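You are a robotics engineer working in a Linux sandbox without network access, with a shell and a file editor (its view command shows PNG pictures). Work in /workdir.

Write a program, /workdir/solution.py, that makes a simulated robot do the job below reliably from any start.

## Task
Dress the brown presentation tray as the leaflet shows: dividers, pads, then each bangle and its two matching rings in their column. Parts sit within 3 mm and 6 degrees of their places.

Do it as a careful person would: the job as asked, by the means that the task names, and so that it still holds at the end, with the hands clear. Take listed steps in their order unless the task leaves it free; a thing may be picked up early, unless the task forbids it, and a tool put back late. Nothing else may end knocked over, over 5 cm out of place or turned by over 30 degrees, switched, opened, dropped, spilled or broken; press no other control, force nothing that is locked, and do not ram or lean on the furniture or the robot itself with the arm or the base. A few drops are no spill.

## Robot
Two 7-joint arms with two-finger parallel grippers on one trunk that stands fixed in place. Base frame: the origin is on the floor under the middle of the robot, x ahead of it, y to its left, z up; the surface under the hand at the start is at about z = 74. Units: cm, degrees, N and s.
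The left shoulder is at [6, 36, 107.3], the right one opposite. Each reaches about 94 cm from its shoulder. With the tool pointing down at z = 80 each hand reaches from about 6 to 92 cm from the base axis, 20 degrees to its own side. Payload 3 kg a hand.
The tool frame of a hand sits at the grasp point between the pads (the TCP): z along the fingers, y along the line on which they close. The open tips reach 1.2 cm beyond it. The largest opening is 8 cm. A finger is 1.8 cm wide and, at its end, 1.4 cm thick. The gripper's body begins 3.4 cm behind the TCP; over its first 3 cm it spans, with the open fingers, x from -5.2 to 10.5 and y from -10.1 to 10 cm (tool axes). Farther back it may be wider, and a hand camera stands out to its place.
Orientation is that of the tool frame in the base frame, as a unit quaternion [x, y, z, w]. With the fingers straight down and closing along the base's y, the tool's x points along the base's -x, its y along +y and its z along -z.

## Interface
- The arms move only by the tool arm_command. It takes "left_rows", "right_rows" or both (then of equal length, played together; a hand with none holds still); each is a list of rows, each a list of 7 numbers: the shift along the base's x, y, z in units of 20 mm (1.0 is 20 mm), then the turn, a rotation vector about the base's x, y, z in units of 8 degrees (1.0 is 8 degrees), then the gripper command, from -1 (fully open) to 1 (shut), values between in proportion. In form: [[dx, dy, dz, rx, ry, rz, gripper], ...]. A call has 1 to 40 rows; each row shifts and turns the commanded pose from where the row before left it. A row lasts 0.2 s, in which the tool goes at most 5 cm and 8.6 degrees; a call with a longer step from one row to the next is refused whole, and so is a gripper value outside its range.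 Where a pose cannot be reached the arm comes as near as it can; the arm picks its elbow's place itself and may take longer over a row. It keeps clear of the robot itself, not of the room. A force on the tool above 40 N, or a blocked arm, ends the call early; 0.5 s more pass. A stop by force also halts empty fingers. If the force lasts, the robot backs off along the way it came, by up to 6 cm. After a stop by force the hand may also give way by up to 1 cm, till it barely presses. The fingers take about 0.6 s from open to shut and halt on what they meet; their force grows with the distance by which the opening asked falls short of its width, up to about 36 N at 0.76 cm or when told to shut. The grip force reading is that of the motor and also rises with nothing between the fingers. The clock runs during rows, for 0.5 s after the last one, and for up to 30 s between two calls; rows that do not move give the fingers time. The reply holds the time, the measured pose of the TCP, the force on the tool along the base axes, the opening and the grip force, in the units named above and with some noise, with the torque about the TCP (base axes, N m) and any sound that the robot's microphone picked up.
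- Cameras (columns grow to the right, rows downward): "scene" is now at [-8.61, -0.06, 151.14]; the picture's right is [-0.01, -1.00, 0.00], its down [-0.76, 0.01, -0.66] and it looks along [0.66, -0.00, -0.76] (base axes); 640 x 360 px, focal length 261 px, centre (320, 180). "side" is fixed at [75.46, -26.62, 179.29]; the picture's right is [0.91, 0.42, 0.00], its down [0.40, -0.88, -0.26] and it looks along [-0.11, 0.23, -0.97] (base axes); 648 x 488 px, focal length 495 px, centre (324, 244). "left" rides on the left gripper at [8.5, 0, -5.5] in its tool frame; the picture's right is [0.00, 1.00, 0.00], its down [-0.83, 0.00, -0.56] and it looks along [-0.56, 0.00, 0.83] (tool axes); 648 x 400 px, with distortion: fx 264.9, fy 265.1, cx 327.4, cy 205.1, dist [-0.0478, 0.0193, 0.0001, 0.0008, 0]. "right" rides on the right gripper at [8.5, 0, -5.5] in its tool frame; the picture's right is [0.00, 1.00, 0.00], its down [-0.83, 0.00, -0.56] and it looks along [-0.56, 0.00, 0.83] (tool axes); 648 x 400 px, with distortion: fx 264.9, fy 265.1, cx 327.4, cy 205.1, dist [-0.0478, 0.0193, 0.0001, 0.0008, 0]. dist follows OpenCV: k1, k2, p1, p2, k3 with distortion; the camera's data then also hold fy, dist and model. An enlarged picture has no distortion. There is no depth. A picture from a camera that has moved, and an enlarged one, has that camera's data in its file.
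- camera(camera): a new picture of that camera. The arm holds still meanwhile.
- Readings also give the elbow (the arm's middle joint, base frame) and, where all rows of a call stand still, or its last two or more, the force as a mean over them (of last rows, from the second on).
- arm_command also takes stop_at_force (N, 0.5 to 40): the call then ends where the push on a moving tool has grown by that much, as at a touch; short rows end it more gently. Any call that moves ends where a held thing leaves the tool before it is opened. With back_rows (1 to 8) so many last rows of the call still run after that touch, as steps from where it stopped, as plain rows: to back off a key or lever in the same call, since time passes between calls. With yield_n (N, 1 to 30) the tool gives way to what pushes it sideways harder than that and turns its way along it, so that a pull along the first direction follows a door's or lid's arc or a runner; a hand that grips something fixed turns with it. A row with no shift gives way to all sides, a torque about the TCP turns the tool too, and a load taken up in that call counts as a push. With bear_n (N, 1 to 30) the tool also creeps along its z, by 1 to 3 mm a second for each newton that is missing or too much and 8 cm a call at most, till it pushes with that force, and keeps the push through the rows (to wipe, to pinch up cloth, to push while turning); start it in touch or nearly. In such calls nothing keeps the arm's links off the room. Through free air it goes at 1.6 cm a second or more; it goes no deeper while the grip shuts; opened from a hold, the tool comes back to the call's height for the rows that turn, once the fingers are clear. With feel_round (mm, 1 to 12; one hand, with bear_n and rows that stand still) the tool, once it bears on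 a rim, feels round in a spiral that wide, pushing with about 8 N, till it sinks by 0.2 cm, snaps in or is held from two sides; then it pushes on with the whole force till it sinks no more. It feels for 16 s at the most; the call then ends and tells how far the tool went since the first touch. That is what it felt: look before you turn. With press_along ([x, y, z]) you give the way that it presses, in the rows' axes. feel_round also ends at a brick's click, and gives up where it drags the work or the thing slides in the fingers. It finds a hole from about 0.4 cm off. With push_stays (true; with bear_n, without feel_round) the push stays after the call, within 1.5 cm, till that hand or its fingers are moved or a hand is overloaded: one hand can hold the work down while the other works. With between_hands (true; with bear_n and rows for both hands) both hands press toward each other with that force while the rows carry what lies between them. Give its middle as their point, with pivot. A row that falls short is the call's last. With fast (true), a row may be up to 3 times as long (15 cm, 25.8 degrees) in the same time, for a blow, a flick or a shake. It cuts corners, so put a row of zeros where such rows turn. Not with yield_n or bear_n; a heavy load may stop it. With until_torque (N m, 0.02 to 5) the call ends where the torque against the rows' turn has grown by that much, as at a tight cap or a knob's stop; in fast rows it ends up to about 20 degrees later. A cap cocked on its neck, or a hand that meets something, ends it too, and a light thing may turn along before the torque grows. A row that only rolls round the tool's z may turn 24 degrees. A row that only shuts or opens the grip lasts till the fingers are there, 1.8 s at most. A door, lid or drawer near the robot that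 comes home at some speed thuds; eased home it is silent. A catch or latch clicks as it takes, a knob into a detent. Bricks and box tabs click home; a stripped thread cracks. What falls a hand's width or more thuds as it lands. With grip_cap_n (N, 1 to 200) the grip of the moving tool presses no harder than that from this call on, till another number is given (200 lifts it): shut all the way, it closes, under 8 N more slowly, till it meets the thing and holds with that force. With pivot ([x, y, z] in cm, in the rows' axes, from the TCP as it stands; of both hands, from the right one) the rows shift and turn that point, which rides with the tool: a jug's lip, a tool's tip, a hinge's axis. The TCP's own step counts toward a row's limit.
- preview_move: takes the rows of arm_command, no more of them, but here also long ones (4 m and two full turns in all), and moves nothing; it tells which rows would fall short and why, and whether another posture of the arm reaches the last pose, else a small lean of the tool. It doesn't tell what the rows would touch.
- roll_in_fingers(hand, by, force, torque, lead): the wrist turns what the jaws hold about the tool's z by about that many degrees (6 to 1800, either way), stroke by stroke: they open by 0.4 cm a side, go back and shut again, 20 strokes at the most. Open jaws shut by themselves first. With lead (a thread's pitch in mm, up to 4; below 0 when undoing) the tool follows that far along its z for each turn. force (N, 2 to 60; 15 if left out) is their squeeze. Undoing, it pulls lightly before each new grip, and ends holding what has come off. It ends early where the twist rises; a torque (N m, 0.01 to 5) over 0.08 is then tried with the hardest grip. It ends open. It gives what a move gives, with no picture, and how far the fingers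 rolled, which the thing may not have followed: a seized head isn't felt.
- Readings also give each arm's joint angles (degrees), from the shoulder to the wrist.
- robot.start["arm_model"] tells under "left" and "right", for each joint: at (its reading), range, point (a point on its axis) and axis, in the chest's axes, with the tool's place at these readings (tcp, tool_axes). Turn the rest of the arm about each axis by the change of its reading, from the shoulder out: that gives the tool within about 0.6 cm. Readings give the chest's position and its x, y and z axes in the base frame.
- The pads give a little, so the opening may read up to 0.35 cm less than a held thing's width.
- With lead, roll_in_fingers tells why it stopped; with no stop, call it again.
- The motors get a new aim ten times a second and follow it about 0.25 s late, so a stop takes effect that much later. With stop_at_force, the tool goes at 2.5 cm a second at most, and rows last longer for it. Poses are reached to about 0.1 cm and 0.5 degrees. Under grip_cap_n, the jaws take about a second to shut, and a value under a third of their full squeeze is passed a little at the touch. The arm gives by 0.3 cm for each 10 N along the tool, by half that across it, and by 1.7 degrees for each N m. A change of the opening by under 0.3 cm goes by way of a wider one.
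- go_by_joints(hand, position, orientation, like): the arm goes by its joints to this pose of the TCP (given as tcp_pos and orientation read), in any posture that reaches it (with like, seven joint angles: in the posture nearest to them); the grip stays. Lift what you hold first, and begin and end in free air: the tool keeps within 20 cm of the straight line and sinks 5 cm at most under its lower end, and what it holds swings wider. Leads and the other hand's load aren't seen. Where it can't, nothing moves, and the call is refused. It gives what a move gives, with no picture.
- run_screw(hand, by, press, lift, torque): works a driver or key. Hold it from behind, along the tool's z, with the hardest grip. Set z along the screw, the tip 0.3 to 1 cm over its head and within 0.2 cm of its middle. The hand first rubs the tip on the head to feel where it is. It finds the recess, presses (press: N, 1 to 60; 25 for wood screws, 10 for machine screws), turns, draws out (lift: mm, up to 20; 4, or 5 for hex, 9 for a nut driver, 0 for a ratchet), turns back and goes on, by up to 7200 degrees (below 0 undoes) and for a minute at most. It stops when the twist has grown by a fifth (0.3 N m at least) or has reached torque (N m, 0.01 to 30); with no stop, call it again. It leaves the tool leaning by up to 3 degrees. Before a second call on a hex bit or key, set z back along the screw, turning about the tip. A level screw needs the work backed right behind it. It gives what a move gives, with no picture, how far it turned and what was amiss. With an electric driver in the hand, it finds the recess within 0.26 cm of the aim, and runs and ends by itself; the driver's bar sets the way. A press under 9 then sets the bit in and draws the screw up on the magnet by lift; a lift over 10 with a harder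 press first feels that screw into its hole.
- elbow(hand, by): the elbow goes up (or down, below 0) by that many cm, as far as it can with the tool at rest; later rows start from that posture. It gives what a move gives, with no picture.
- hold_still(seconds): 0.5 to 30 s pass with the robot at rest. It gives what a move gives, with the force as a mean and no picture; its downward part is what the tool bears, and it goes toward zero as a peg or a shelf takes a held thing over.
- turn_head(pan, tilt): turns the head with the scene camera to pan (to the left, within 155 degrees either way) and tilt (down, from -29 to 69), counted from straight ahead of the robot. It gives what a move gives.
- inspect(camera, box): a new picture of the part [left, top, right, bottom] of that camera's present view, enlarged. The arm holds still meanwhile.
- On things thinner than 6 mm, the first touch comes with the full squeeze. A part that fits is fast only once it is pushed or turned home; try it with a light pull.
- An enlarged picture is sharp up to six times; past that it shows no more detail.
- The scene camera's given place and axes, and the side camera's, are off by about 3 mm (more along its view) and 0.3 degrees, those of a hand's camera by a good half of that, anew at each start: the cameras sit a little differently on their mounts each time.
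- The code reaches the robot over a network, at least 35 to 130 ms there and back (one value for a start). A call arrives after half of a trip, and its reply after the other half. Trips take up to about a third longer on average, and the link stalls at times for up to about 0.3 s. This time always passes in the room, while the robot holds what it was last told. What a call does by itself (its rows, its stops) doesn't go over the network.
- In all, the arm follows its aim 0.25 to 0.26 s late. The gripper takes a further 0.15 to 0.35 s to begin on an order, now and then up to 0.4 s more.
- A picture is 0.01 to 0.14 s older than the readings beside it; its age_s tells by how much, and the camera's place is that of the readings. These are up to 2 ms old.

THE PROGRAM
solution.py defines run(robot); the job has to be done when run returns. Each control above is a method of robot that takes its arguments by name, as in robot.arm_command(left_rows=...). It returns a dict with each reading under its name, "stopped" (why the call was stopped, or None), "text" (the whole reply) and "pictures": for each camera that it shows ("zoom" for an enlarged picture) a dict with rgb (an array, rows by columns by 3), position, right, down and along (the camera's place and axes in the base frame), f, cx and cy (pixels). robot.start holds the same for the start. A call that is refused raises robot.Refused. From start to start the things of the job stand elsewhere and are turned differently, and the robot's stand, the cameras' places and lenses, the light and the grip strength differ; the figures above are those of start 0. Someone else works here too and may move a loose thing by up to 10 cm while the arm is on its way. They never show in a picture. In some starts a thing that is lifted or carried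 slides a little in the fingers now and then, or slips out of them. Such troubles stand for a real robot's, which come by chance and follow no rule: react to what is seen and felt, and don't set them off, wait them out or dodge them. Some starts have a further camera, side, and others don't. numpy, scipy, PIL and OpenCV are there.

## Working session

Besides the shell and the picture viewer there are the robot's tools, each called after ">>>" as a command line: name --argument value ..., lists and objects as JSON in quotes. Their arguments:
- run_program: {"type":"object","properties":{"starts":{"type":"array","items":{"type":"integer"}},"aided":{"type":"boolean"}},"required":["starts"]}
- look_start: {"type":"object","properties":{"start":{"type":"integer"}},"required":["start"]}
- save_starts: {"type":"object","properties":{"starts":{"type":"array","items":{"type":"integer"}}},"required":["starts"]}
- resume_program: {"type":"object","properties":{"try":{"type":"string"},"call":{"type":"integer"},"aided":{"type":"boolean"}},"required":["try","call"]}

Start 0 reads:
time_s: 0.0
left_tcp_pos: [65.23, 16.23, 108.56]
left_orientation: [0.0, 1.0, 0.0, 0.0]
left_contact_force: [0.1, 0.3, 0.0]
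left_moment: [0.04, -0.01, -0.03]
left_width: 8.01
left_grip_force: 0.1
left_joint angles: [13.9, 12.8, 5.0, 99.8, -1.2, 67.5, 19.2]
left_elbow: [20.27, 31.79, 136.36]
right_tcp_pos: [46.62, -23.95, 99.5]
right_orientation: [0.0, 1.0, 0.0, 0.0]
right_contact_force: [-0.6, -0.2, 0.0]
right_moment: [-0.01, 0.02, 0.04]
right_width: 8.0
right_grip_force: 0.0
right_joint angles: [9.2, -15.4, 7.4, 147.6, 2.7, 47.7, 14.5]
right_elbow: [5.23, -34.9, 139.63]
chest position: [0.01, -0.02, 107.3]
chest axes: [[1.0, -0.0002, 0.0], [0.0002, 1.0, 0.0], [0.0, 0.0, 1.0]]
head pan, tilt: [-0.4, 49.0]
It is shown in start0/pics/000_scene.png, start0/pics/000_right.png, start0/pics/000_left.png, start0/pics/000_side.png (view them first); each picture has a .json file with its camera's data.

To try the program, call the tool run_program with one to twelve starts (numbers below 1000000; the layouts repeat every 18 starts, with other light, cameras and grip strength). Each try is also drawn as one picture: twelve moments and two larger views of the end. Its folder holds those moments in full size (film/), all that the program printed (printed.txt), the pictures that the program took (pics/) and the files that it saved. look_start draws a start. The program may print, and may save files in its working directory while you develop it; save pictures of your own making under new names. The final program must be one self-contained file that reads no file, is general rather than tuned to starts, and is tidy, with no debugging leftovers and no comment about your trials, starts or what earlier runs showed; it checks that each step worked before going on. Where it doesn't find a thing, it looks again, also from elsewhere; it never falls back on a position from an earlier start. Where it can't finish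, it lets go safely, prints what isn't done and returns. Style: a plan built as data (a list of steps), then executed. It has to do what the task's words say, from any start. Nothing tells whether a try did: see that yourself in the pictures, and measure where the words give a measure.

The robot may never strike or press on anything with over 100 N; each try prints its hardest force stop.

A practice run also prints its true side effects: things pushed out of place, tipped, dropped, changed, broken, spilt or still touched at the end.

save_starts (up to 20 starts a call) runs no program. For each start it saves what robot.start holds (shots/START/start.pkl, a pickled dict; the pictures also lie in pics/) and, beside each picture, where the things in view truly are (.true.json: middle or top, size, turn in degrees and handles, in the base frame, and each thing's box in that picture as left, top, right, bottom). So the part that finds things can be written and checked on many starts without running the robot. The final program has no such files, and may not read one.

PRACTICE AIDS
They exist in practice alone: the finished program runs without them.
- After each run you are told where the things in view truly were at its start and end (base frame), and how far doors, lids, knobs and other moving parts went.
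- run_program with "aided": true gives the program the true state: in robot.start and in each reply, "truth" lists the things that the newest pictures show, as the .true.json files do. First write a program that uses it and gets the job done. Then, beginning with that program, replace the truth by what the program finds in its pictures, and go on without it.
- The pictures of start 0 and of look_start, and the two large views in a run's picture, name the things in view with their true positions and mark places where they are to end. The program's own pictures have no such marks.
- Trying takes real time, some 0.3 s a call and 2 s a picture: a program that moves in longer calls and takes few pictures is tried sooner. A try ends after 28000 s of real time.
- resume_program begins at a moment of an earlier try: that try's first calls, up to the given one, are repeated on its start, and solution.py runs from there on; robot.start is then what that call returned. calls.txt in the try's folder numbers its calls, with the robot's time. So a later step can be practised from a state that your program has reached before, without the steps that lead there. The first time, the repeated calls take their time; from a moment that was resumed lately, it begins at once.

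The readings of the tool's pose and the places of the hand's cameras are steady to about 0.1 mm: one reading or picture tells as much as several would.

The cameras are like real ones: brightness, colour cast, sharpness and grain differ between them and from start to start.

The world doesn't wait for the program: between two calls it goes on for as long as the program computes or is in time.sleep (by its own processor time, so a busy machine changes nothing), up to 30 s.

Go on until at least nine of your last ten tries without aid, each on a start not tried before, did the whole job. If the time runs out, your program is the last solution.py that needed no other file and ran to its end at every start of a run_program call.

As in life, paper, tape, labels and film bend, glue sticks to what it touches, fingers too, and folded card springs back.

```bash
cd /workdir; ls -laR . | head -50; cat start0/pics/*.json; python3 -c "import sys, cv2, numpy, scipy; print(sys.version, cv2.__version__, numpy.__version__, scipy.__version__)"; nproc; free -g
```

```text
.:
total 16
drwxr-xr-x  4 agent agent 4096 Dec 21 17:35 .
drwxr-xr-x 22 root  root  4096 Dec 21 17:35 ..
drwxr-xr-x  2 agent agent 4096 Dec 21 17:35 pics
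drwxr-xr-x  3 agent agent 4096 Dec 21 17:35 start0

./pics:
total 8
drwxr-xr-x 2 agent agent 4096 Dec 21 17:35 .
drwxr-xr-x 4 agent agent 4096 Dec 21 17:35 ..

./start0:
total 12
drwxr-xr-x 3 agent agent 4096 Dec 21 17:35 .
drwxr-xr-x 4 agent agent 4096 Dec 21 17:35 ..
drwxr-xr-x 2 agent agent 4096 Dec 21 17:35 pics

./start0/pics:
total 1336
drwxr-xr-x 2 agent agent   4096 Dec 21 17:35 .
drwxr-xr-x 3 agent agent   4096 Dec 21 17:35 ..
-rw-r--r-- 1 agent agent    270 Jan  1  1970 000_left.json
-rw-r--r-- 1 agent agent 321021 Jan  1  1970 000_left.png
-rw-r--r-- 1 agent agent    270 Jan  1  1970 000_right.json
-rw-r--r-- 1 agent agent 301929 Jan  1  1970 000_right.png
-rw-r--r-- 1 agent agent    193 Jan  1  1970 000_scene.json
-rw-r--r-- 1 agent agent 295346 Jan  1  1970 000_scene.png
-rw-r--r-- 1 agent agent    195 Jan  1  1970 000_side.json
-rw-r--r-- 1 agent agent 415758 Jan  1  1970 000_side.png
{"position": [56.67, 16.27, 114.1], "right": [0.0002, 1.0, 0.0007], "down": [0.8275, -0.0005, 0.5614], "along": [0.5614, 0.0004, -0.8275], "f": 264.9, "cx": 327.4, "cy": 205.1, "fy": 265.1, "dist": [-0.0478, 0.0193, 0.0001, 0.0008, 0], "model": "radial", "age_s": 0.084}{"position": [38.06, -23.99, 104.98], "right": [-0.0, 1.0, 0.0007], "down": [0.8275, -0.0004, 0.5615], "along": [0.5615, 0.0005, -0.8275], "f": 264.9, "cx": 327.4, "cy": 205.1, "fy": 265.1, "dist": [-0.0478, 0.0193, 0.0001, 0.0008, 0], "model": "radial", "age_s": 0.101}{"position": [-8.61, -0.06, 151.14], "right": [-0.0074, -1.0, 0.0], "down": [-0.7551, 0.0056, -0.6555], "along": [0.6555, -0.0048, -0.7552], "f": 260.6, "cx": 320.0, "cy": 180.0, "age_s": 0.09}{"position": [75.46, -26.62, 179.29], "right": [0.9092, 0.4164, 0.0], "down": [0.4025, -0.8789, -0.256], "along": [-0.1066, 0.2328, -0.9667], "f": 495.3, "cx":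 324.0, "cy": 244.0, "age_s": 0.088}3.13.15 (main, Aug  5 2026, 12:25:43) [GCC 15.3.0] 4.12.0 2.3.5 1.16.1
2
               total        used        free      shared  buff/cache   available
Mem:               3           0           3           0           0           3
Swap:              0           0           0
```

View /workdir/start0/pics/000_scene.png

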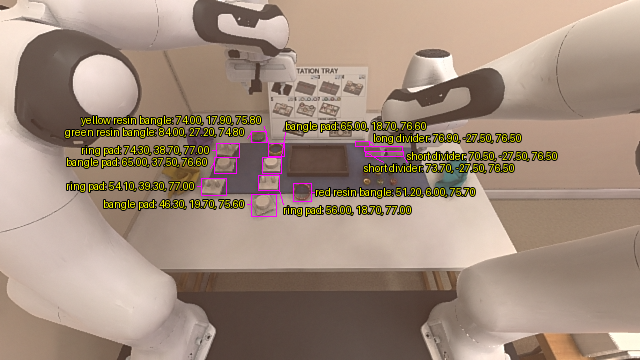

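View /workdir/start0/pics/000_right.png

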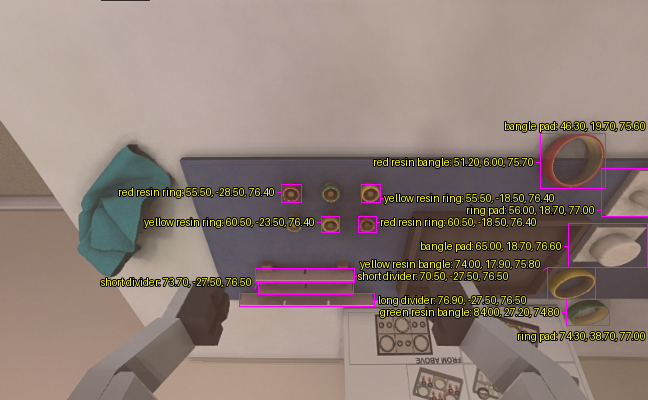

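View /workdir/start0/pics/000_left.png

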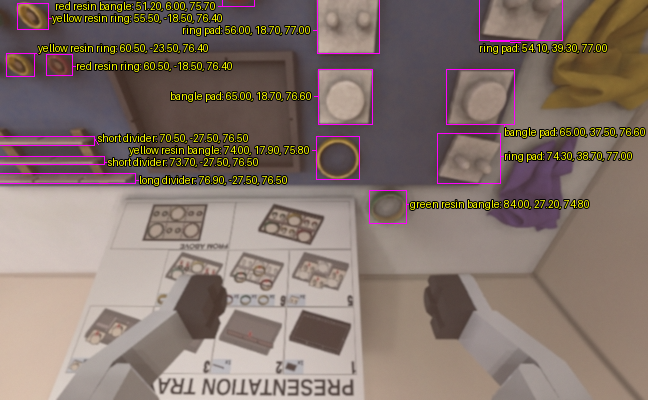

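View /workdir/start0/pics/000_side.png

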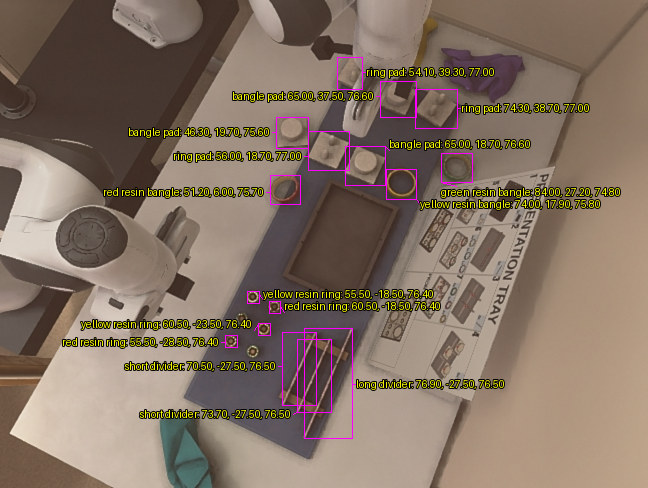

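>>> save_starts --starts '[0,1,2,3,4,5,6,7,8,9,10,11,12,13,14,15,16,17]'

```text
shots/0: start.pkl, pics/000_scene.true.json, pics/000_right.true.json, pics/000_left.true.json, pics/000_side.true.json
shots/1: start.pkl, pics/000_scene.true.json, pics/000_right.true.json, pics/000_left.true.json, pics/000_side.true.json
shots/2: start.pkl, pics/000_scene.true.json, pics/000_right.true.json, pics/000_left.true.json, pics/000_side.true.json
shots/3: start.pkl, pics/000_scene.true.json, pics/000_right.true.json, pics/000_left.true.json, pics/000_side.true.json
shots/4: start.pkl, pics/000_scene.true.json, pics/000_right.true.json, pics/000_left.true.json, pics/000_side.true.json
shots/5: start.pkl, pics/000_scene.true.json, pics/000_right.true.json, pics/000_left.true.json, pics/000_side.true.json
shots/6: start.pkl, pics/000_scene.true.json, pics/000_right.true.json, pics/000_left.true.json, pics/000_side.true.json
shots/7: start.pkl, pics/000_scene.true.json, pics/000_right.true.json, pics/000_left.true.json, pics/000_side.true.json
shots/8: start.pkl, pics/000_scene.true.json, pics/000_right.true.json, pics/000_left.true.json, pics/000_side.true.json
shots/9: start.pkl, pics/000_scene.true.json, pics/000_right.true.json, pics/000_left.true.json, pics/000_side.true.json
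shots/10: start.pkl, pics/000_scene.true.json, pics/000_right.true.json, pics/000_left.true.json, pics/000_side.true.json
shots/11: start.pkl, pics/000_scene.true.json, pics/000_right.true.json, pics/000_left.true.json, pics/000_side.true.json
shots/12: start.pkl, pics/000_scene.true.json, pics/000_right.true.json, pics/000_left.true.json, pics/000_side.true.json
shots/13: start.pkl, pics/000_scene.true.json, pics/000_right.true.json, pics/000_left.true.json, pics/000_side.true.json
shots/14: start.pkl, pics/000_scene.true.json, pics/000_right.true.json, pics/000_left.true.json, pics/000_side.true.json
shots/15: start.pkl, pics/000_scene.true.json, pics/000_right.true.json, pics/000_left.true.json, pics/000_side.true.json
shots/16: start.pkl, pics/000_scene.true.json, pics/000_right.true.json, pics/000_left.true.json, pics/000_side.true.json
shots/17: start.pkl, pics/000_scene.true.json, pics/000_right.true.json, pics/000_left.true.json, pics/000_side.true.json
```

```bash
cd /workdir; ls shots/0 shots/0/pics; cat shots/0/pics/000_side.true.json; echo; python3 -c "
import pickle
s=pickle.load(open('shots/0/start.pkl','rb'))
for k,v in s.items():
    if k=='pictures':
        for c,p in v.items(): print(c,{a:(b if a!='rgb' else b.shape) for a,b in p.items()})
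    else: print(k,':',v)
"
```

```text
shots/0:
pics
start.pkl

shots/0/pics:
000_left.json
000_left.png
000_left.true.json
000_right.json
000_right.png
000_right.true.json
000_scene.json
000_scene.png
000_scene.true.json
000_side.json
000_side.png
000_side.true.json
{"time_s": 0.0, "things": [{"name": "long divider", "centre": [76.9, -27.5, 76.5], "size": [22.9, 0.3, 2.5], "yaw": -90.0, "tilt": 0, "foot_top_z": [75.3, 77.8], "box": [304, 328, 352, 438]}, {"name": "short divider", "centre": [70.5, -27.5, 76.5], "size": [15.4, 0.3, 2.5], "yaw": -90.0, "tilt": 0, "foot_top_z": [75.3, 77.8], "box": [282, 332, 316, 405]}, {"name": "short divider", "centre": [73.7, -27.5, 76.5], "size": [15.4, 0.3, 2.5], "yaw": -90.0, "tilt": 0, "foot_top_z": [75.3, 77.8], "box": [297, 339, 331, 412]}, {"name": "bangle pad", "centre": [46.3, 19.7, 75.6], "size": [7.1, 7.1, 3.2], "yaw": -151.0, "tilt": 0, "foot_top_z": [74.0, 77.2], "box": [276, 117, 308, 148]}, {"name": "red resin bangle", "centre": [51.2, 6.0, 75.7], "size": [6.6, 6.5, 1.6], "yaw": 93.0, "tilt": 17, "foot_top_z": [74.0, 77.5], "box": [270, 175, 300, 204]}, {"name": "ring pad", "centre": [54.1, 39.3, 77.0], "size": [7.1, 7.1, 4.0], "yaw": -95.0, "tilt": 0, "foot_top_z": [75.0, 79.0], "box": [337, 57, 362, 89]}, {"name": "yellow resin ring", "centre": [60.5, -23.5, 76.4], "size": [2.4, 2.4, 0.8], "yaw": -90.0, "tilt": 0, "foot_top_z": [76.0, 76.8], "box": [258, 323, 270, 335]}, {"name": "yellow resin ring", "centre": [55.5, -18.5, 76.4], "size": [2.4, 2.4, 0.8], "yaw": -90.0, "tilt": 0, "foot_top_z": [76.0, 76.8], "box": [247, 291, 259, 303]}, {"name": "bangle pad", "centre": [65.0, 18.7, 76.6], "size": [7.1, 7.1, 3.2], "yaw": -90.0, "tilt": 0, "foot_top_z": [75.0, 78.2], "box": [345, 146, 385, 185]}, {"name": "green resin bangle",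 "centre": [84.0, 27.2, 74.8], "size": [6.6, 6.5, 1.6], "yaw": -154.0, "tilt": 0, "foot_top_z": [74.0, 75.6], "box": [441, 153, 472, 182]}, {"name": "ring pad", "centre": [74.3, 38.7, 77.0], "size": [7.1, 7.1, 4.0], "yaw": 79.0, "tilt": 0, "foot_top_z": [75.0, 79.0], "box": [415, 89, 457, 128]}, {"name": "red resin ring", "centre": [55.5, -28.5, 76.4], "size": [2.4, 2.4, 0.8], "yaw": -90.0, "tilt": 0, "foot_top_z": [76.0, 76.8], "box": [225, 335, 237, 347]}, {"name": "red resin ring", "centre": [60.5, -18.5, 76.4], "size": [2.4, 2.4, 0.8], "yaw": -90.0, "tilt": 0, "foot_top_z": [76.0, 76.8], "box": [269, 301, 280, 313]}, {"name": "bangle pad", "centre": [65.0, 37.5, 76.6], "size": [7.1, 7.1, 3.2], "yaw": -90.0, "tilt": 0, "foot_top_z": [75.0, 78.2], "box": [380, 81, 416, 117]}, {"name": "yellow resin bangle", "centre": [74.0, 17.9, 75.8], "size": [6.6, 6.5, 1.6], "yaw": 69.0, "tilt": 0, "foot_top_z": [75.0, 76.6], "box": [386, 169, 416, 199]}, {"name": "ring pad", "centre": [56.0, 18.7, 77.0], "size": [7.1, 7.1, 4.0], "yaw": -90.0, "tilt": 0, "foot_top_z": [75.0, 79.0], "box": [308, 131, 349, 170]}]}
stopped : None
text : time_s: 0.0
left_tcp_pos: [65.23, 16.23, 108.56]
left_orientation: [0.0, 1.0, 0.0, 0.0]
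left_contact_force: [0.1, 0.3, 0.0]
left_moment: [0.04, -0.01, -0.03]
left_width: 8.01
left_grip_force: 0.1
left_joint angles: [13.9, 12.8, 5.0, 99.8, -1.2, 67.5, 19.2]
left_elbow: [20.27, 31.79, 136.36]
right_tcp_pos: [46.62, -23.95, 99.5]
right_orientation: [0.0, 1.0, 0.0, 0.0]
right_contact_force: [-0.6, -0.2, 0.0]
right_moment: [-0.01, 0.02, 0.04]
right_width: 8.0
right_grip_force: 0.0
right_joint angles: [9.2, -15.4, 7.4, 147.6, 2.7, 47.7, 14.5]
right_elbow: [5.23, -34.9, 139.63]
chest position: [0.01, -0.02, 107.3]
chest axes: [[1.0, -0.0002, 0.0], [0.0002, 1.0, 0.0], [0.0, 0.0, 1.0]]
head pan, tilt: [-0.4, 49.0]
time_s : 0.0
left_tcp_pos : [65.23, 16.23, 108.56]
left_orientation : [0.0, 1.0, 0.0, 0.0]
left_contact_force : [0.1, 0.3, 0.0]
left_moment : [0.04, -0.01, -0.03]
left_width : 8.01
left_grip_force : 0.1
left_joint angles : [13.9, 12.8, 5.0, 99.8, -1.2, 67.5, 19.2]
left_elbow : [20.27, 31.79, 136.36]
right_tcp_pos : [46.62, -23.95, 99.5]
right_orientation : [0.0, 1.0, 0.0, 0.0]
right_contact_force : [-0.6, -0.2, 0.0]
right_moment : [-0.01, 0.02, 0.04]
right_width : 8.0
right_grip_force : 0.0
right_joint angles : [9.2, -15.4, 7.4, 147.6, 2.7, 47.7, 14.5]
right_elbow : [5.23, -34.9, 139.63]
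chest position : [0.01, -0.02, 107.3]
chest axes : [[1.0, -0.0002, 0.0], [0.0002, 1.0, 0.0], [0.0, 0.0, 1.0]]
head pan, tilt : [-0.4, 49.0]
scene {'position': array([-8.6100e+00, -6.0000e-02,  1.5114e+02]), 'right': array([-0.0074, -1.    ,  0.    ]), 'down': array([-0.7551,  0.0056, -0.6555]), 'along': array([ 0.6555, -0.0048, -0.7552]), 'f': 260.6, 'cx': 320.0, 'cy': 180.0, 'age_s': 0.09, 'rgb': (360, 640, 3)}
right {'position': array([ 38.06, -23.99, 104.98]), 'right': array([-0.e+00,  1.e+00,  7.e-04]), 'down': array([ 8.275e-01, -4.000e-04,  5.615e-01]), 'along': array([ 5.615e-01,  5.000e-04, -8.275e-01]), 'f': 264.9, 'cx': 327.4, 'cy': 205.1, 'fy': 265.1, 'dist': array([-0.0478,  0.0193,  0.0001,  0.0008,  0.    ]), 'model': 'radial', 'age_s': 0.101, 'rgb': (400, 648, 3)}
left {'position': array([ 56.67,  16.27, 114.1 ]), 'right': array([2.e-04, 1.e+00, 7.e-04]), 'down': array([ 8.275e-01, -5.000e-04,  5.614e-01]), 'along': array([ 5.614e-01,  4.000e-04, -8.275e-01]), 'f': 264.9, 'cx': 327.4, 'cy': 205.1, 'fy': 265.1, 'dist': array([-0.0478,  0.0193,  0.0001,  0.0008,  0.    ]), 'model': 'radial', 'age_s': 0.084, 'rgb': (400, 648, 3)}
side {'position': array([ 75.46, -26.62, 179.29]), 'right': array([0.9092, 0.4164, 0.    ]), 'down': array([ 0.4025, -0.8789, -0.256 ]), 'along': array([-0.1066,  0.2328, -0.9667]), 'f': 495.3, 'cx': 324.0, 'cy': 244.0, 'age_s': 0.088, 'rgb': (488, 648, 3)}
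arm_model : {'left': {'at': [13.86, 12.76, 5.03, 99.75, -1.2, 67.54, 19.22], 'range': [[-164.0, 164.0], [-99.0, 99.0], [-164.0, 164.0], [6.0, 174.0], [-164.0, 164.0], [-33.0, 179.0], [-209.0, 119.0]], 'point': [[6.0, 36.0, 0.0], [6.0, 36.0, 0.0], [12.78, 34.33, 30.82], [20.39, 31.7, 29.0], [56.92, 19.14, 21.95], [56.92, 19.14, 21.95], [65.23, 16.24, 11.25]], 'axis': [[0.0, 0.0, -1.0], [0.2396, 0.9709, 0.0], [-0.2145, 0.0529, -0.9753], [0.3218, 0.9466, -0.0194], [-0.8725, 0.3044, 0.3821], [0.3294, 0.9442, 0.0], [0.0001, -0.0001, 1.0]], 'slides': [False, False, False, False, False, False, False], 'tcp': [65.23, 16.24, 1.25], 'tool_axes': [[-1.0, 0.0002, 0.0001], [0.0002, 1.0, 0.0001], [-0.0001, 0.0001, -1.0]]}, 'right': {'at': [9.16, -15.43, 7.41, 147.6, 2.66, 47.73, 14.53], 'range': [[-164.0, 164.0], [-99.0, 99.0], [-164.0, 164.0], [6.0, 174.0], [-164.0, 164.0], [-33.0, 179.0], [-209.0, 119.0]], 'point': [[6.0, -36.0, 0.0], [6.0, -36.0, 0.0], [-2.3, -37.34, 30.46], [5.32, -35.03, 32.64], [38.1, -26.15, 12.91], [38.1, -26.15, 12.91], [46.62, -23.94, 2.21]], 'axis': [[0.0, 0.0, 1.0], [-0.1592, 0.9872, 0.0], [-0.2626, -0.0424, 0.964], [-0.2807, 0.9592, -0.0343], [0.7164, 0.1856, -0.6726], [-0.2507, 0.9681, 0.0], [0.0001, 0.0001, -1.0]], 'slides': [False, False, False, False, False, False, False], 'tcp': [46.62, -23.94, -7.79], 'tool_axes': [[-1.0, 0.0002, -0.0001], [0.0002, 1.0, 0.0001], [0.0001, 0.0001, -1.0]]}}
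```

```bash
cd /workdir; mkdir -p dev; cat > dev/lsthings.py <<'E'
import json,glob,sys,pickle
for s in map(int,sys.argv[1:]):
    th={}
    for f in glob.glob(f'shots/{s}/pics/*.true.json'):
        for t in json.load(open(f))['things']:
            th[(t['name'],tuple(t['centre']))]=t
    st=pickle.load(open(f'shots/{s}/start.pkl','rb'))
    print('== start',s, list(st['pictures']), st['left_tcp_pos'], st['right_tcp_pos'], st['head pan, tilt'])
    for k in sorted(th):
        t=th[k]
        print('  ',t['name'],t['centre'],t['size'],t['yaw'],t['tilt'],t['foot_top_z'],{a:b for a,b in t.items() if a not in('name','centre','size','yaw','tilt','foot_top_z','box')} or '')
E
python3 dev/lsthings.py 0 1 2 3 4 5
python3 - <<'E'
from PIL import Image
import os
ims=[]
W=Image.new('RGB',(640*3,360*3))
for i in range(9):
    W.paste(Image.open(f'/workdir/shots/{i}/pics/000_scene.png'),((i%3)*640,(i//3)*360))
W.save('/workdir/dev/m1.png')
for i in range(9):
    W.paste(Image.open(f'/workdir/shots/{i+9}/pics/000_scene.png'),((i%3)*640,(i//3)*360))
W.save('/workdir/dev/m2.png')
E
```

```text
== start 0 ['scene', 'right', 'left', 'side'] [65.23, 16.23, 108.56] [46.62, -23.95, 99.5] [-0.4, 49.0]
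   bangle pad [46.3, 19.7, 75.6] [7.1, 7.1, 3.2] -151.0 0 [74.0, 77.2] 
   bangle pad [65.0, 18.7, 76.6] [7.1, 7.1, 3.2] -90.0 0 [75.0, 78.2] 
   bangle pad [65.0, 37.5, 76.6] [7.1, 7.1, 3.2] -90.0 0 [75.0, 78.2] 
   green resin bangle [84.0, 27.2, 74.8] [6.6, 6.5, 1.6] -154.0 0 [74.0, 75.6] 
   long divider [76.9, -27.5, 76.5] [22.9, 0.3, 2.5] -90.0 0 [75.3, 77.8] 
   red resin bangle [51.2, 6.0, 75.7] [6.6, 6.5, 1.6] 93.0 17 [74.0, 77.5] 
   red resin ring [55.5, -28.5, 76.4] [2.4, 2.4, 0.8] -90.0 0 [76.0, 76.8] 
   red resin ring [60.5, -18.5, 76.4] [2.4, 2.4, 0.8] -90.0 0 [76.0, 76.8] 
   ring pad [54.1, 39.3, 77.0] [7.1, 7.1, 4.0] -95.0 0 [75.0, 79.0] 
   ring pad [56.0, 18.7, 77.0] [7.1, 7.1, 4.0] -90.0 0 [75.0, 79.0] 
   ring pad [74.3, 38.7, 77.0] [7.1, 7.1, 4.0] 79.0 0 [75.0, 79.0] 
   short divider [70.5, -27.5, 76.5] [15.4, 0.3, 2.5] -90.0 0 [75.3, 77.8] 
   short divider [73.7, -27.5, 76.5] [15.4, 0.3, 2.5] -90.0 0 [75.3, 77.8] 
   yellow resin bangle [74.0, 17.9, 75.8] [6.6, 6.5, 1.6] 69.0 0 [75.0, 76.6] 
   yellow resin ring [55.5, -18.5, 76.4] [2.4, 2.4, 0.8] -90.0 0 [76.0, 76.8] 
   yellow resin ring [60.5, -23.5, 76.4] [2.4, 2.4, 0.8] -90.0 0 [76.0, 76.8] 
== start 1 ['scene', 'right', 'left', 'side'] [29.44, 55.97, 109.55] [48.38, -26.37, 104.61] [6.8, 44.7]
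   bangle pad [55.9, 21.4, 75.6] [7.1, 7.1, 3.2] -121.0 0 [74.0, 77.2] 
   bangle pad [62.9, 8.3, 76.6] [7.1, 7.1, 3.2] 45.0 0 [75.0, 78.2] 
   bangle pad [75.0, 42.5, 76.6] [7.1, 7.1, 3.2] -90.0 0 [75.0, 78.2] 
   green resin bangle [84.3, 42.5, 75.8] [6.6, 6.5, 1.6] -90.0 0 [75.0, 76.6] 
   long divider [86.9, -22.5, 76.5] [22.9, 0.3, 2.5] -90.0 0 [75.3, 77.8] 
   red resin bangle [86.4, 26.3, 75.8] [6.6, 6.5, 1.6] -57.0 0 [75.0, 76.6] 
   red resin ring [65.5, -23.5, 76.4] [2.4, 2.4, 0.8] -90.0 0 [76.0, 76.8] 
   red resin ring [70.5, -13.5, 76.4] [2.4, 2.4, 0.8] -90.0 0 [76.0, 76.8] 
   ring pad [55.8, 35.3, 76.0] [7.1, 7.1, 4.0] 104.0 0 [74.0, 78.0] 
   ring pad [66.0, 23.7, 77.0] [7.1, 7.1, 4.0] -90.0 0 [75.0, 79.0] 
   ring pad [75.0, 33.1, 77.0] [7.1, 7.1, 4.0] -90.0 0 [75.0, 79.0] 
   short divider [80.5, -22.5, 76.5] [15.4, 0.3, 2.5] -90.0 0 [75.3, 77.8] 
   short divider [83.7, -22.5, 76.5] [15.4, 0.3, 2.5] -90.0 0 [75.3, 77.8] 
   yellow resin bangle [92.6, 39.5, 75.3] [6.6, 6.5, 1.6] 91.0 9 [74.0, 76.6] 
   yellow resin ring [65.5, -13.5, 76.4] [2.4, 2.4, 0.8] -90.0 0 [76.0, 76.8] 
   yellow resin ring [70.5, -18.5, 76.4] [2.4, 2.4, 0.8] -90.0 0 [76.0, 76.8] 
== start 2 ['scene', 'right', 'left', 'side'] [57.23, 20.61, 105.45] [53.95, -23.23, 107.81] [11.4, 48.2]
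   bangle pad [41.1, 41.1, 75.6] [7.1, 7.1, 3.2] -165.0 0 [74.0, 77.2] 
   bangle pad [42.2, 26.1, 75.6] [7.1, 7.1, 3.2] 176.0 0 [74.0, 77.2] 
   bangle pad [79.4, 37.0, 75.6] [7.1, 7.1, 3.2] 108.0 0 [74.0, 77.2] 
   green resin bangle [67.1, 44.6, 75.8] [6.6, 6.5, 1.6] 38.0 0 [75.0, 76.6] 
   long divider [71.9, -22.5, 76.5] [22.9, 0.3, 2.5] -90.0 0 [75.3, 77.8] 
   red resin bangle [63.9, 22.2, 75.8] [6.6, 6.5, 1.6] -2.0 0 [75.0, 76.6] 
   red resin ring [50.5, -23.5, 76.4] [2.4, 2.4, 0.8] -90.0 0 [76.0, 76.8] 
   red resin ring [55.5, -13.5, 76.4] [2.4, 2.4, 0.8] -90.0 0 [76.0, 76.8] 
   ring pad [42.4, 10.1, 76.5] [7.1, 7.1, 4.0] -108.0 7 [74.0, 79.0] 
   ring pad [56.5, 44.4, 77.0] [7.1, 7.1, 4.0] -169.0 0 [75.0, 79.0] 
   ring pad [60.0, 33.1, 77.0] [7.1, 7.1, 4.0] -90.0 0 [75.0, 79.0] 
   short divider [65.5, -22.5, 76.5] [15.4, 0.3, 2.5] -90.0 0 [75.3, 77.8] 
   short divider [68.7, -22.5, 76.5] [15.4, 0.3, 2.5] -90.0 0 [75.3, 77.8] 
   yellow resin bangle [69.3, 33.5, 75.8] [6.6, 6.5, 1.6] -90.0 0 [75.0, 76.6] 
   yellow resin ring [50.5, -13.5, 76.4] [2.4, 2.4, 0.8] -90.0 0 [76.0, 76.8] 
   yellow resin ring [55.5, -18.5, 76.4] [2.4, 2.4, 0.8] -90.0 0 [76.0, 76.8] 
== start 3 ['scene', 'right', 'left', 'side'] [62.36, 16.84, 104.87] [56.63, -31.28, 103.05] [2.0, 48.7]
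   bangle pad [53.6, 37.2, 76.6] [7.1, 7.1, 3.2] -170.0 0 [75.0, 78.2] 
   bangle pad [65.0, 18.7, 76.6] [7.1, 7.1, 3.2] -90.0 0 [75.0, 78.2] 
   bangle pad [65.0, 37.5, 76.6] [7.1, 7.1, 3.2] -90.0 0 [75.0, 78.2] 
   green resin bangle [76.6, 20.5, 75.8] [6.6, 6.5, 1.6] -123.0 0 [75.0, 76.6] 
   long divider [76.9, -27.5, 76.5] [22.9, 0.3, 2.5] -90.0 0 [75.3, 77.8] 
   red resin bangle [52.7, 14.8, 75.8] [6.6, 6.5, 1.6] 28.0 0 [75.0, 76.6] 
   red resin ring [55.5, -28.5, 76.4] [2.4, 2.4, 0.8] -90.0 0 [76.0, 76.8] 
   red resin ring [60.5, -18.5, 76.4] [2.4, 2.4, 0.8] -90.0 0 [76.0, 76.8] 
   ring pad [46.5, 26.0, 76.0] [7.1, 7.1, 4.0] 156.0 0 [74.0, 78.0] 
   ring pad [47.3, -6.9, 76.5] [7.1, 7.1, 4.0] -169.0 9 [74.0, 79.0] 
   ring pad [65.0, 28.1, 77.0] [7.1, 7.1, 4.0] -90.0 0 [75.0, 79.0] 
   short divider [70.5, -27.5, 76.5] [15.4, 0.3, 2.5] -90.0 0 [75.3, 77.8] 
   short divider [73.7, -27.5, 76.5] [15.4, 0.3, 2.5] -90.0 0 [75.3, 77.8] 
   yellow resin bangle [84.4, 35.1, 74.8] [6.6, 6.5, 1.6] -7.0 0 [74.0, 75.6] 
   yellow resin ring [55.5, -18.5, 76.4] [2.4, 2.4, 0.8] -90.0 0 [76.0, 76.8] 
   yellow resin ring [60.5, -23.5, 76.4] [2.4, 2.4, 0.8] -90.0 0 [76.0, 76.8] 
== start 4 ['scene', 'right', 'left', 'side'] [57.2, 14.84, 102.1] [50.12, -36.7, 108.39] [-2.7, 46.0]
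   bangle pad [57.7, 21.8, 76.6] [7.1, 7.1, 3.2] 176.0 0 [75.0, 78.2] 
   bangle pad [70.0, 13.7, 76.6] [7.1, 7.1, 3.2] -90.0 0 [75.0, 78.2] 
   bangle pad [70.0, 32.5, 76.6] [7.1, 7.1, 3.2] -90.0 0 [75.0, 78.2] 
   green resin bangle [85.8, 34.8, 75.5] [6.6, 6.5, 1.6] 121.0 13 [73.7, 77.3] 
   long divider [81.9, -32.5, 76.5] [22.9, 0.3, 2.5] -90.0 0 [75.3, 77.8] 
   red resin bangle [78.9, 20.1, 75.8] [6.6, 6.5, 1.6] 177.0 0 [75.0, 76.6] 
   red resin ring [60.5, -33.5, 76.4] [2.4, 2.4, 0.8] -90.0 0 [76.0, 76.8] 
   red resin ring [65.5, -23.5, 76.4] [2.4, 2.4, 0.8] -90.0 0 [76.0, 76.8] 
   ring pad [54.0, 9.9, 76.6] [7.1, 7.1, 4.0] 81.0 9 [74.0, 79.2] 
   ring pad [58.1, 32.2, 77.0] [7.1, 7.1, 4.0] -113.0 0 [75.0, 79.0] 
   ring pad [70.0, 23.1, 77.0] [7.1, 7.1, 4.0] -90.0 0 [75.0, 79.0] 
   short divider [75.5, -32.5, 76.5] [15.4, 0.3, 2.5] -90.0 0 [75.3, 77.8] 
   short divider [78.7, -32.5, 76.5] [15.4, 0.3, 2.5] -90.0 0 [75.3, 77.8] 
   yellow resin bangle [88.9, 22.2, 74.8] [6.6, 6.5, 1.6] -51.0 0 [74.0, 75.6] 
   yellow resin ring [60.5, -23.5, 76.4] [2.4, 2.4, 0.8] -90.0 0 [76.0, 76.8] 
   yellow resin ring [65.5, -28.5, 76.4] [2.4, 2.4, 0.8] -90.0 0 [76.0, 76.8] 
== start 5 ['scene', 'right', 'left', 'side'] [62.02, 22.97, 101.03] [54.32, -19.44, 103.49] [5.6, 49.9]
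   bangle pad [54.4, 24.5, 76.6] [7.1, 7.1, 3.2] 95.0 0 [75.0, 78.2] 
   bangle pad [60.0, 42.5, 76.6] [7.1, 7.1, 3.2] -90.0 0 [75.0, 78.2] 
   bangle pad [79.5, 35.6, 75.6] [7.1, 7.1, 3.2] 114.0 0 [74.0, 77.2] 
   green resin bangle [48.9, 43.2, 75.8] [6.6, 6.5, 1.6] -97.0 0 [75.0, 76.6] 
   long divider [71.9, -22.5, 76.5] [22.9, 0.3, 2.5] -90.0 0 [75.3, 77.8] 
   red resin bangle [69.3, 24.5, 75.8] [6.6, 6.5, 1.6] -90.0 0 [75.0, 76.6] 
   red resin ring [50.5, -23.5, 76.4] [2.4, 2.4, 0.8] -90.0 0 [76.0, 76.8] 
   red resin ring [55.5, -13.5, 76.4] [2.4, 2.4, 0.8] -90.0 0 [76.0, 76.8] 
   ring pad [41.8, 30.2, 76.0] [7.1, 7.1, 4.0] 163.0 0 [74.0, 78.0] 
   ring pad [47.8, 12.9, 77.0] [7.1, 7.1, 4.0] -54.0 0 [75.0, 79.0] 
   ring pad [60.0, 33.1, 77.0] [7.1, 7.1, 4.0] -90.0 0 [75.0, 79.0] 
   short divider [65.5, -22.5, 76.5] [15.4, 0.3, 2.5] -90.0 0 [75.3, 77.8] 
   short divider [68.7, -22.5, 76.5] [15.4, 0.3, 2.5] -90.0 0 [75.3, 77.8] 
   yellow resin bangle [77.2, 45.7, 75.3] [6.6, 6.5, 1.6] -92.0 10 [74.0, 76.7] 
   yellow resin ring [50.5, -13.5, 76.4] [2.4, 2.4, 0.8] -90.0 0 [76.0, 76.8] 
   yellow resin ring [55.5, -18.5, 76.4] [2.4, 2.4, 0.8] -90.0 0 [76.0, 76.8] 
```

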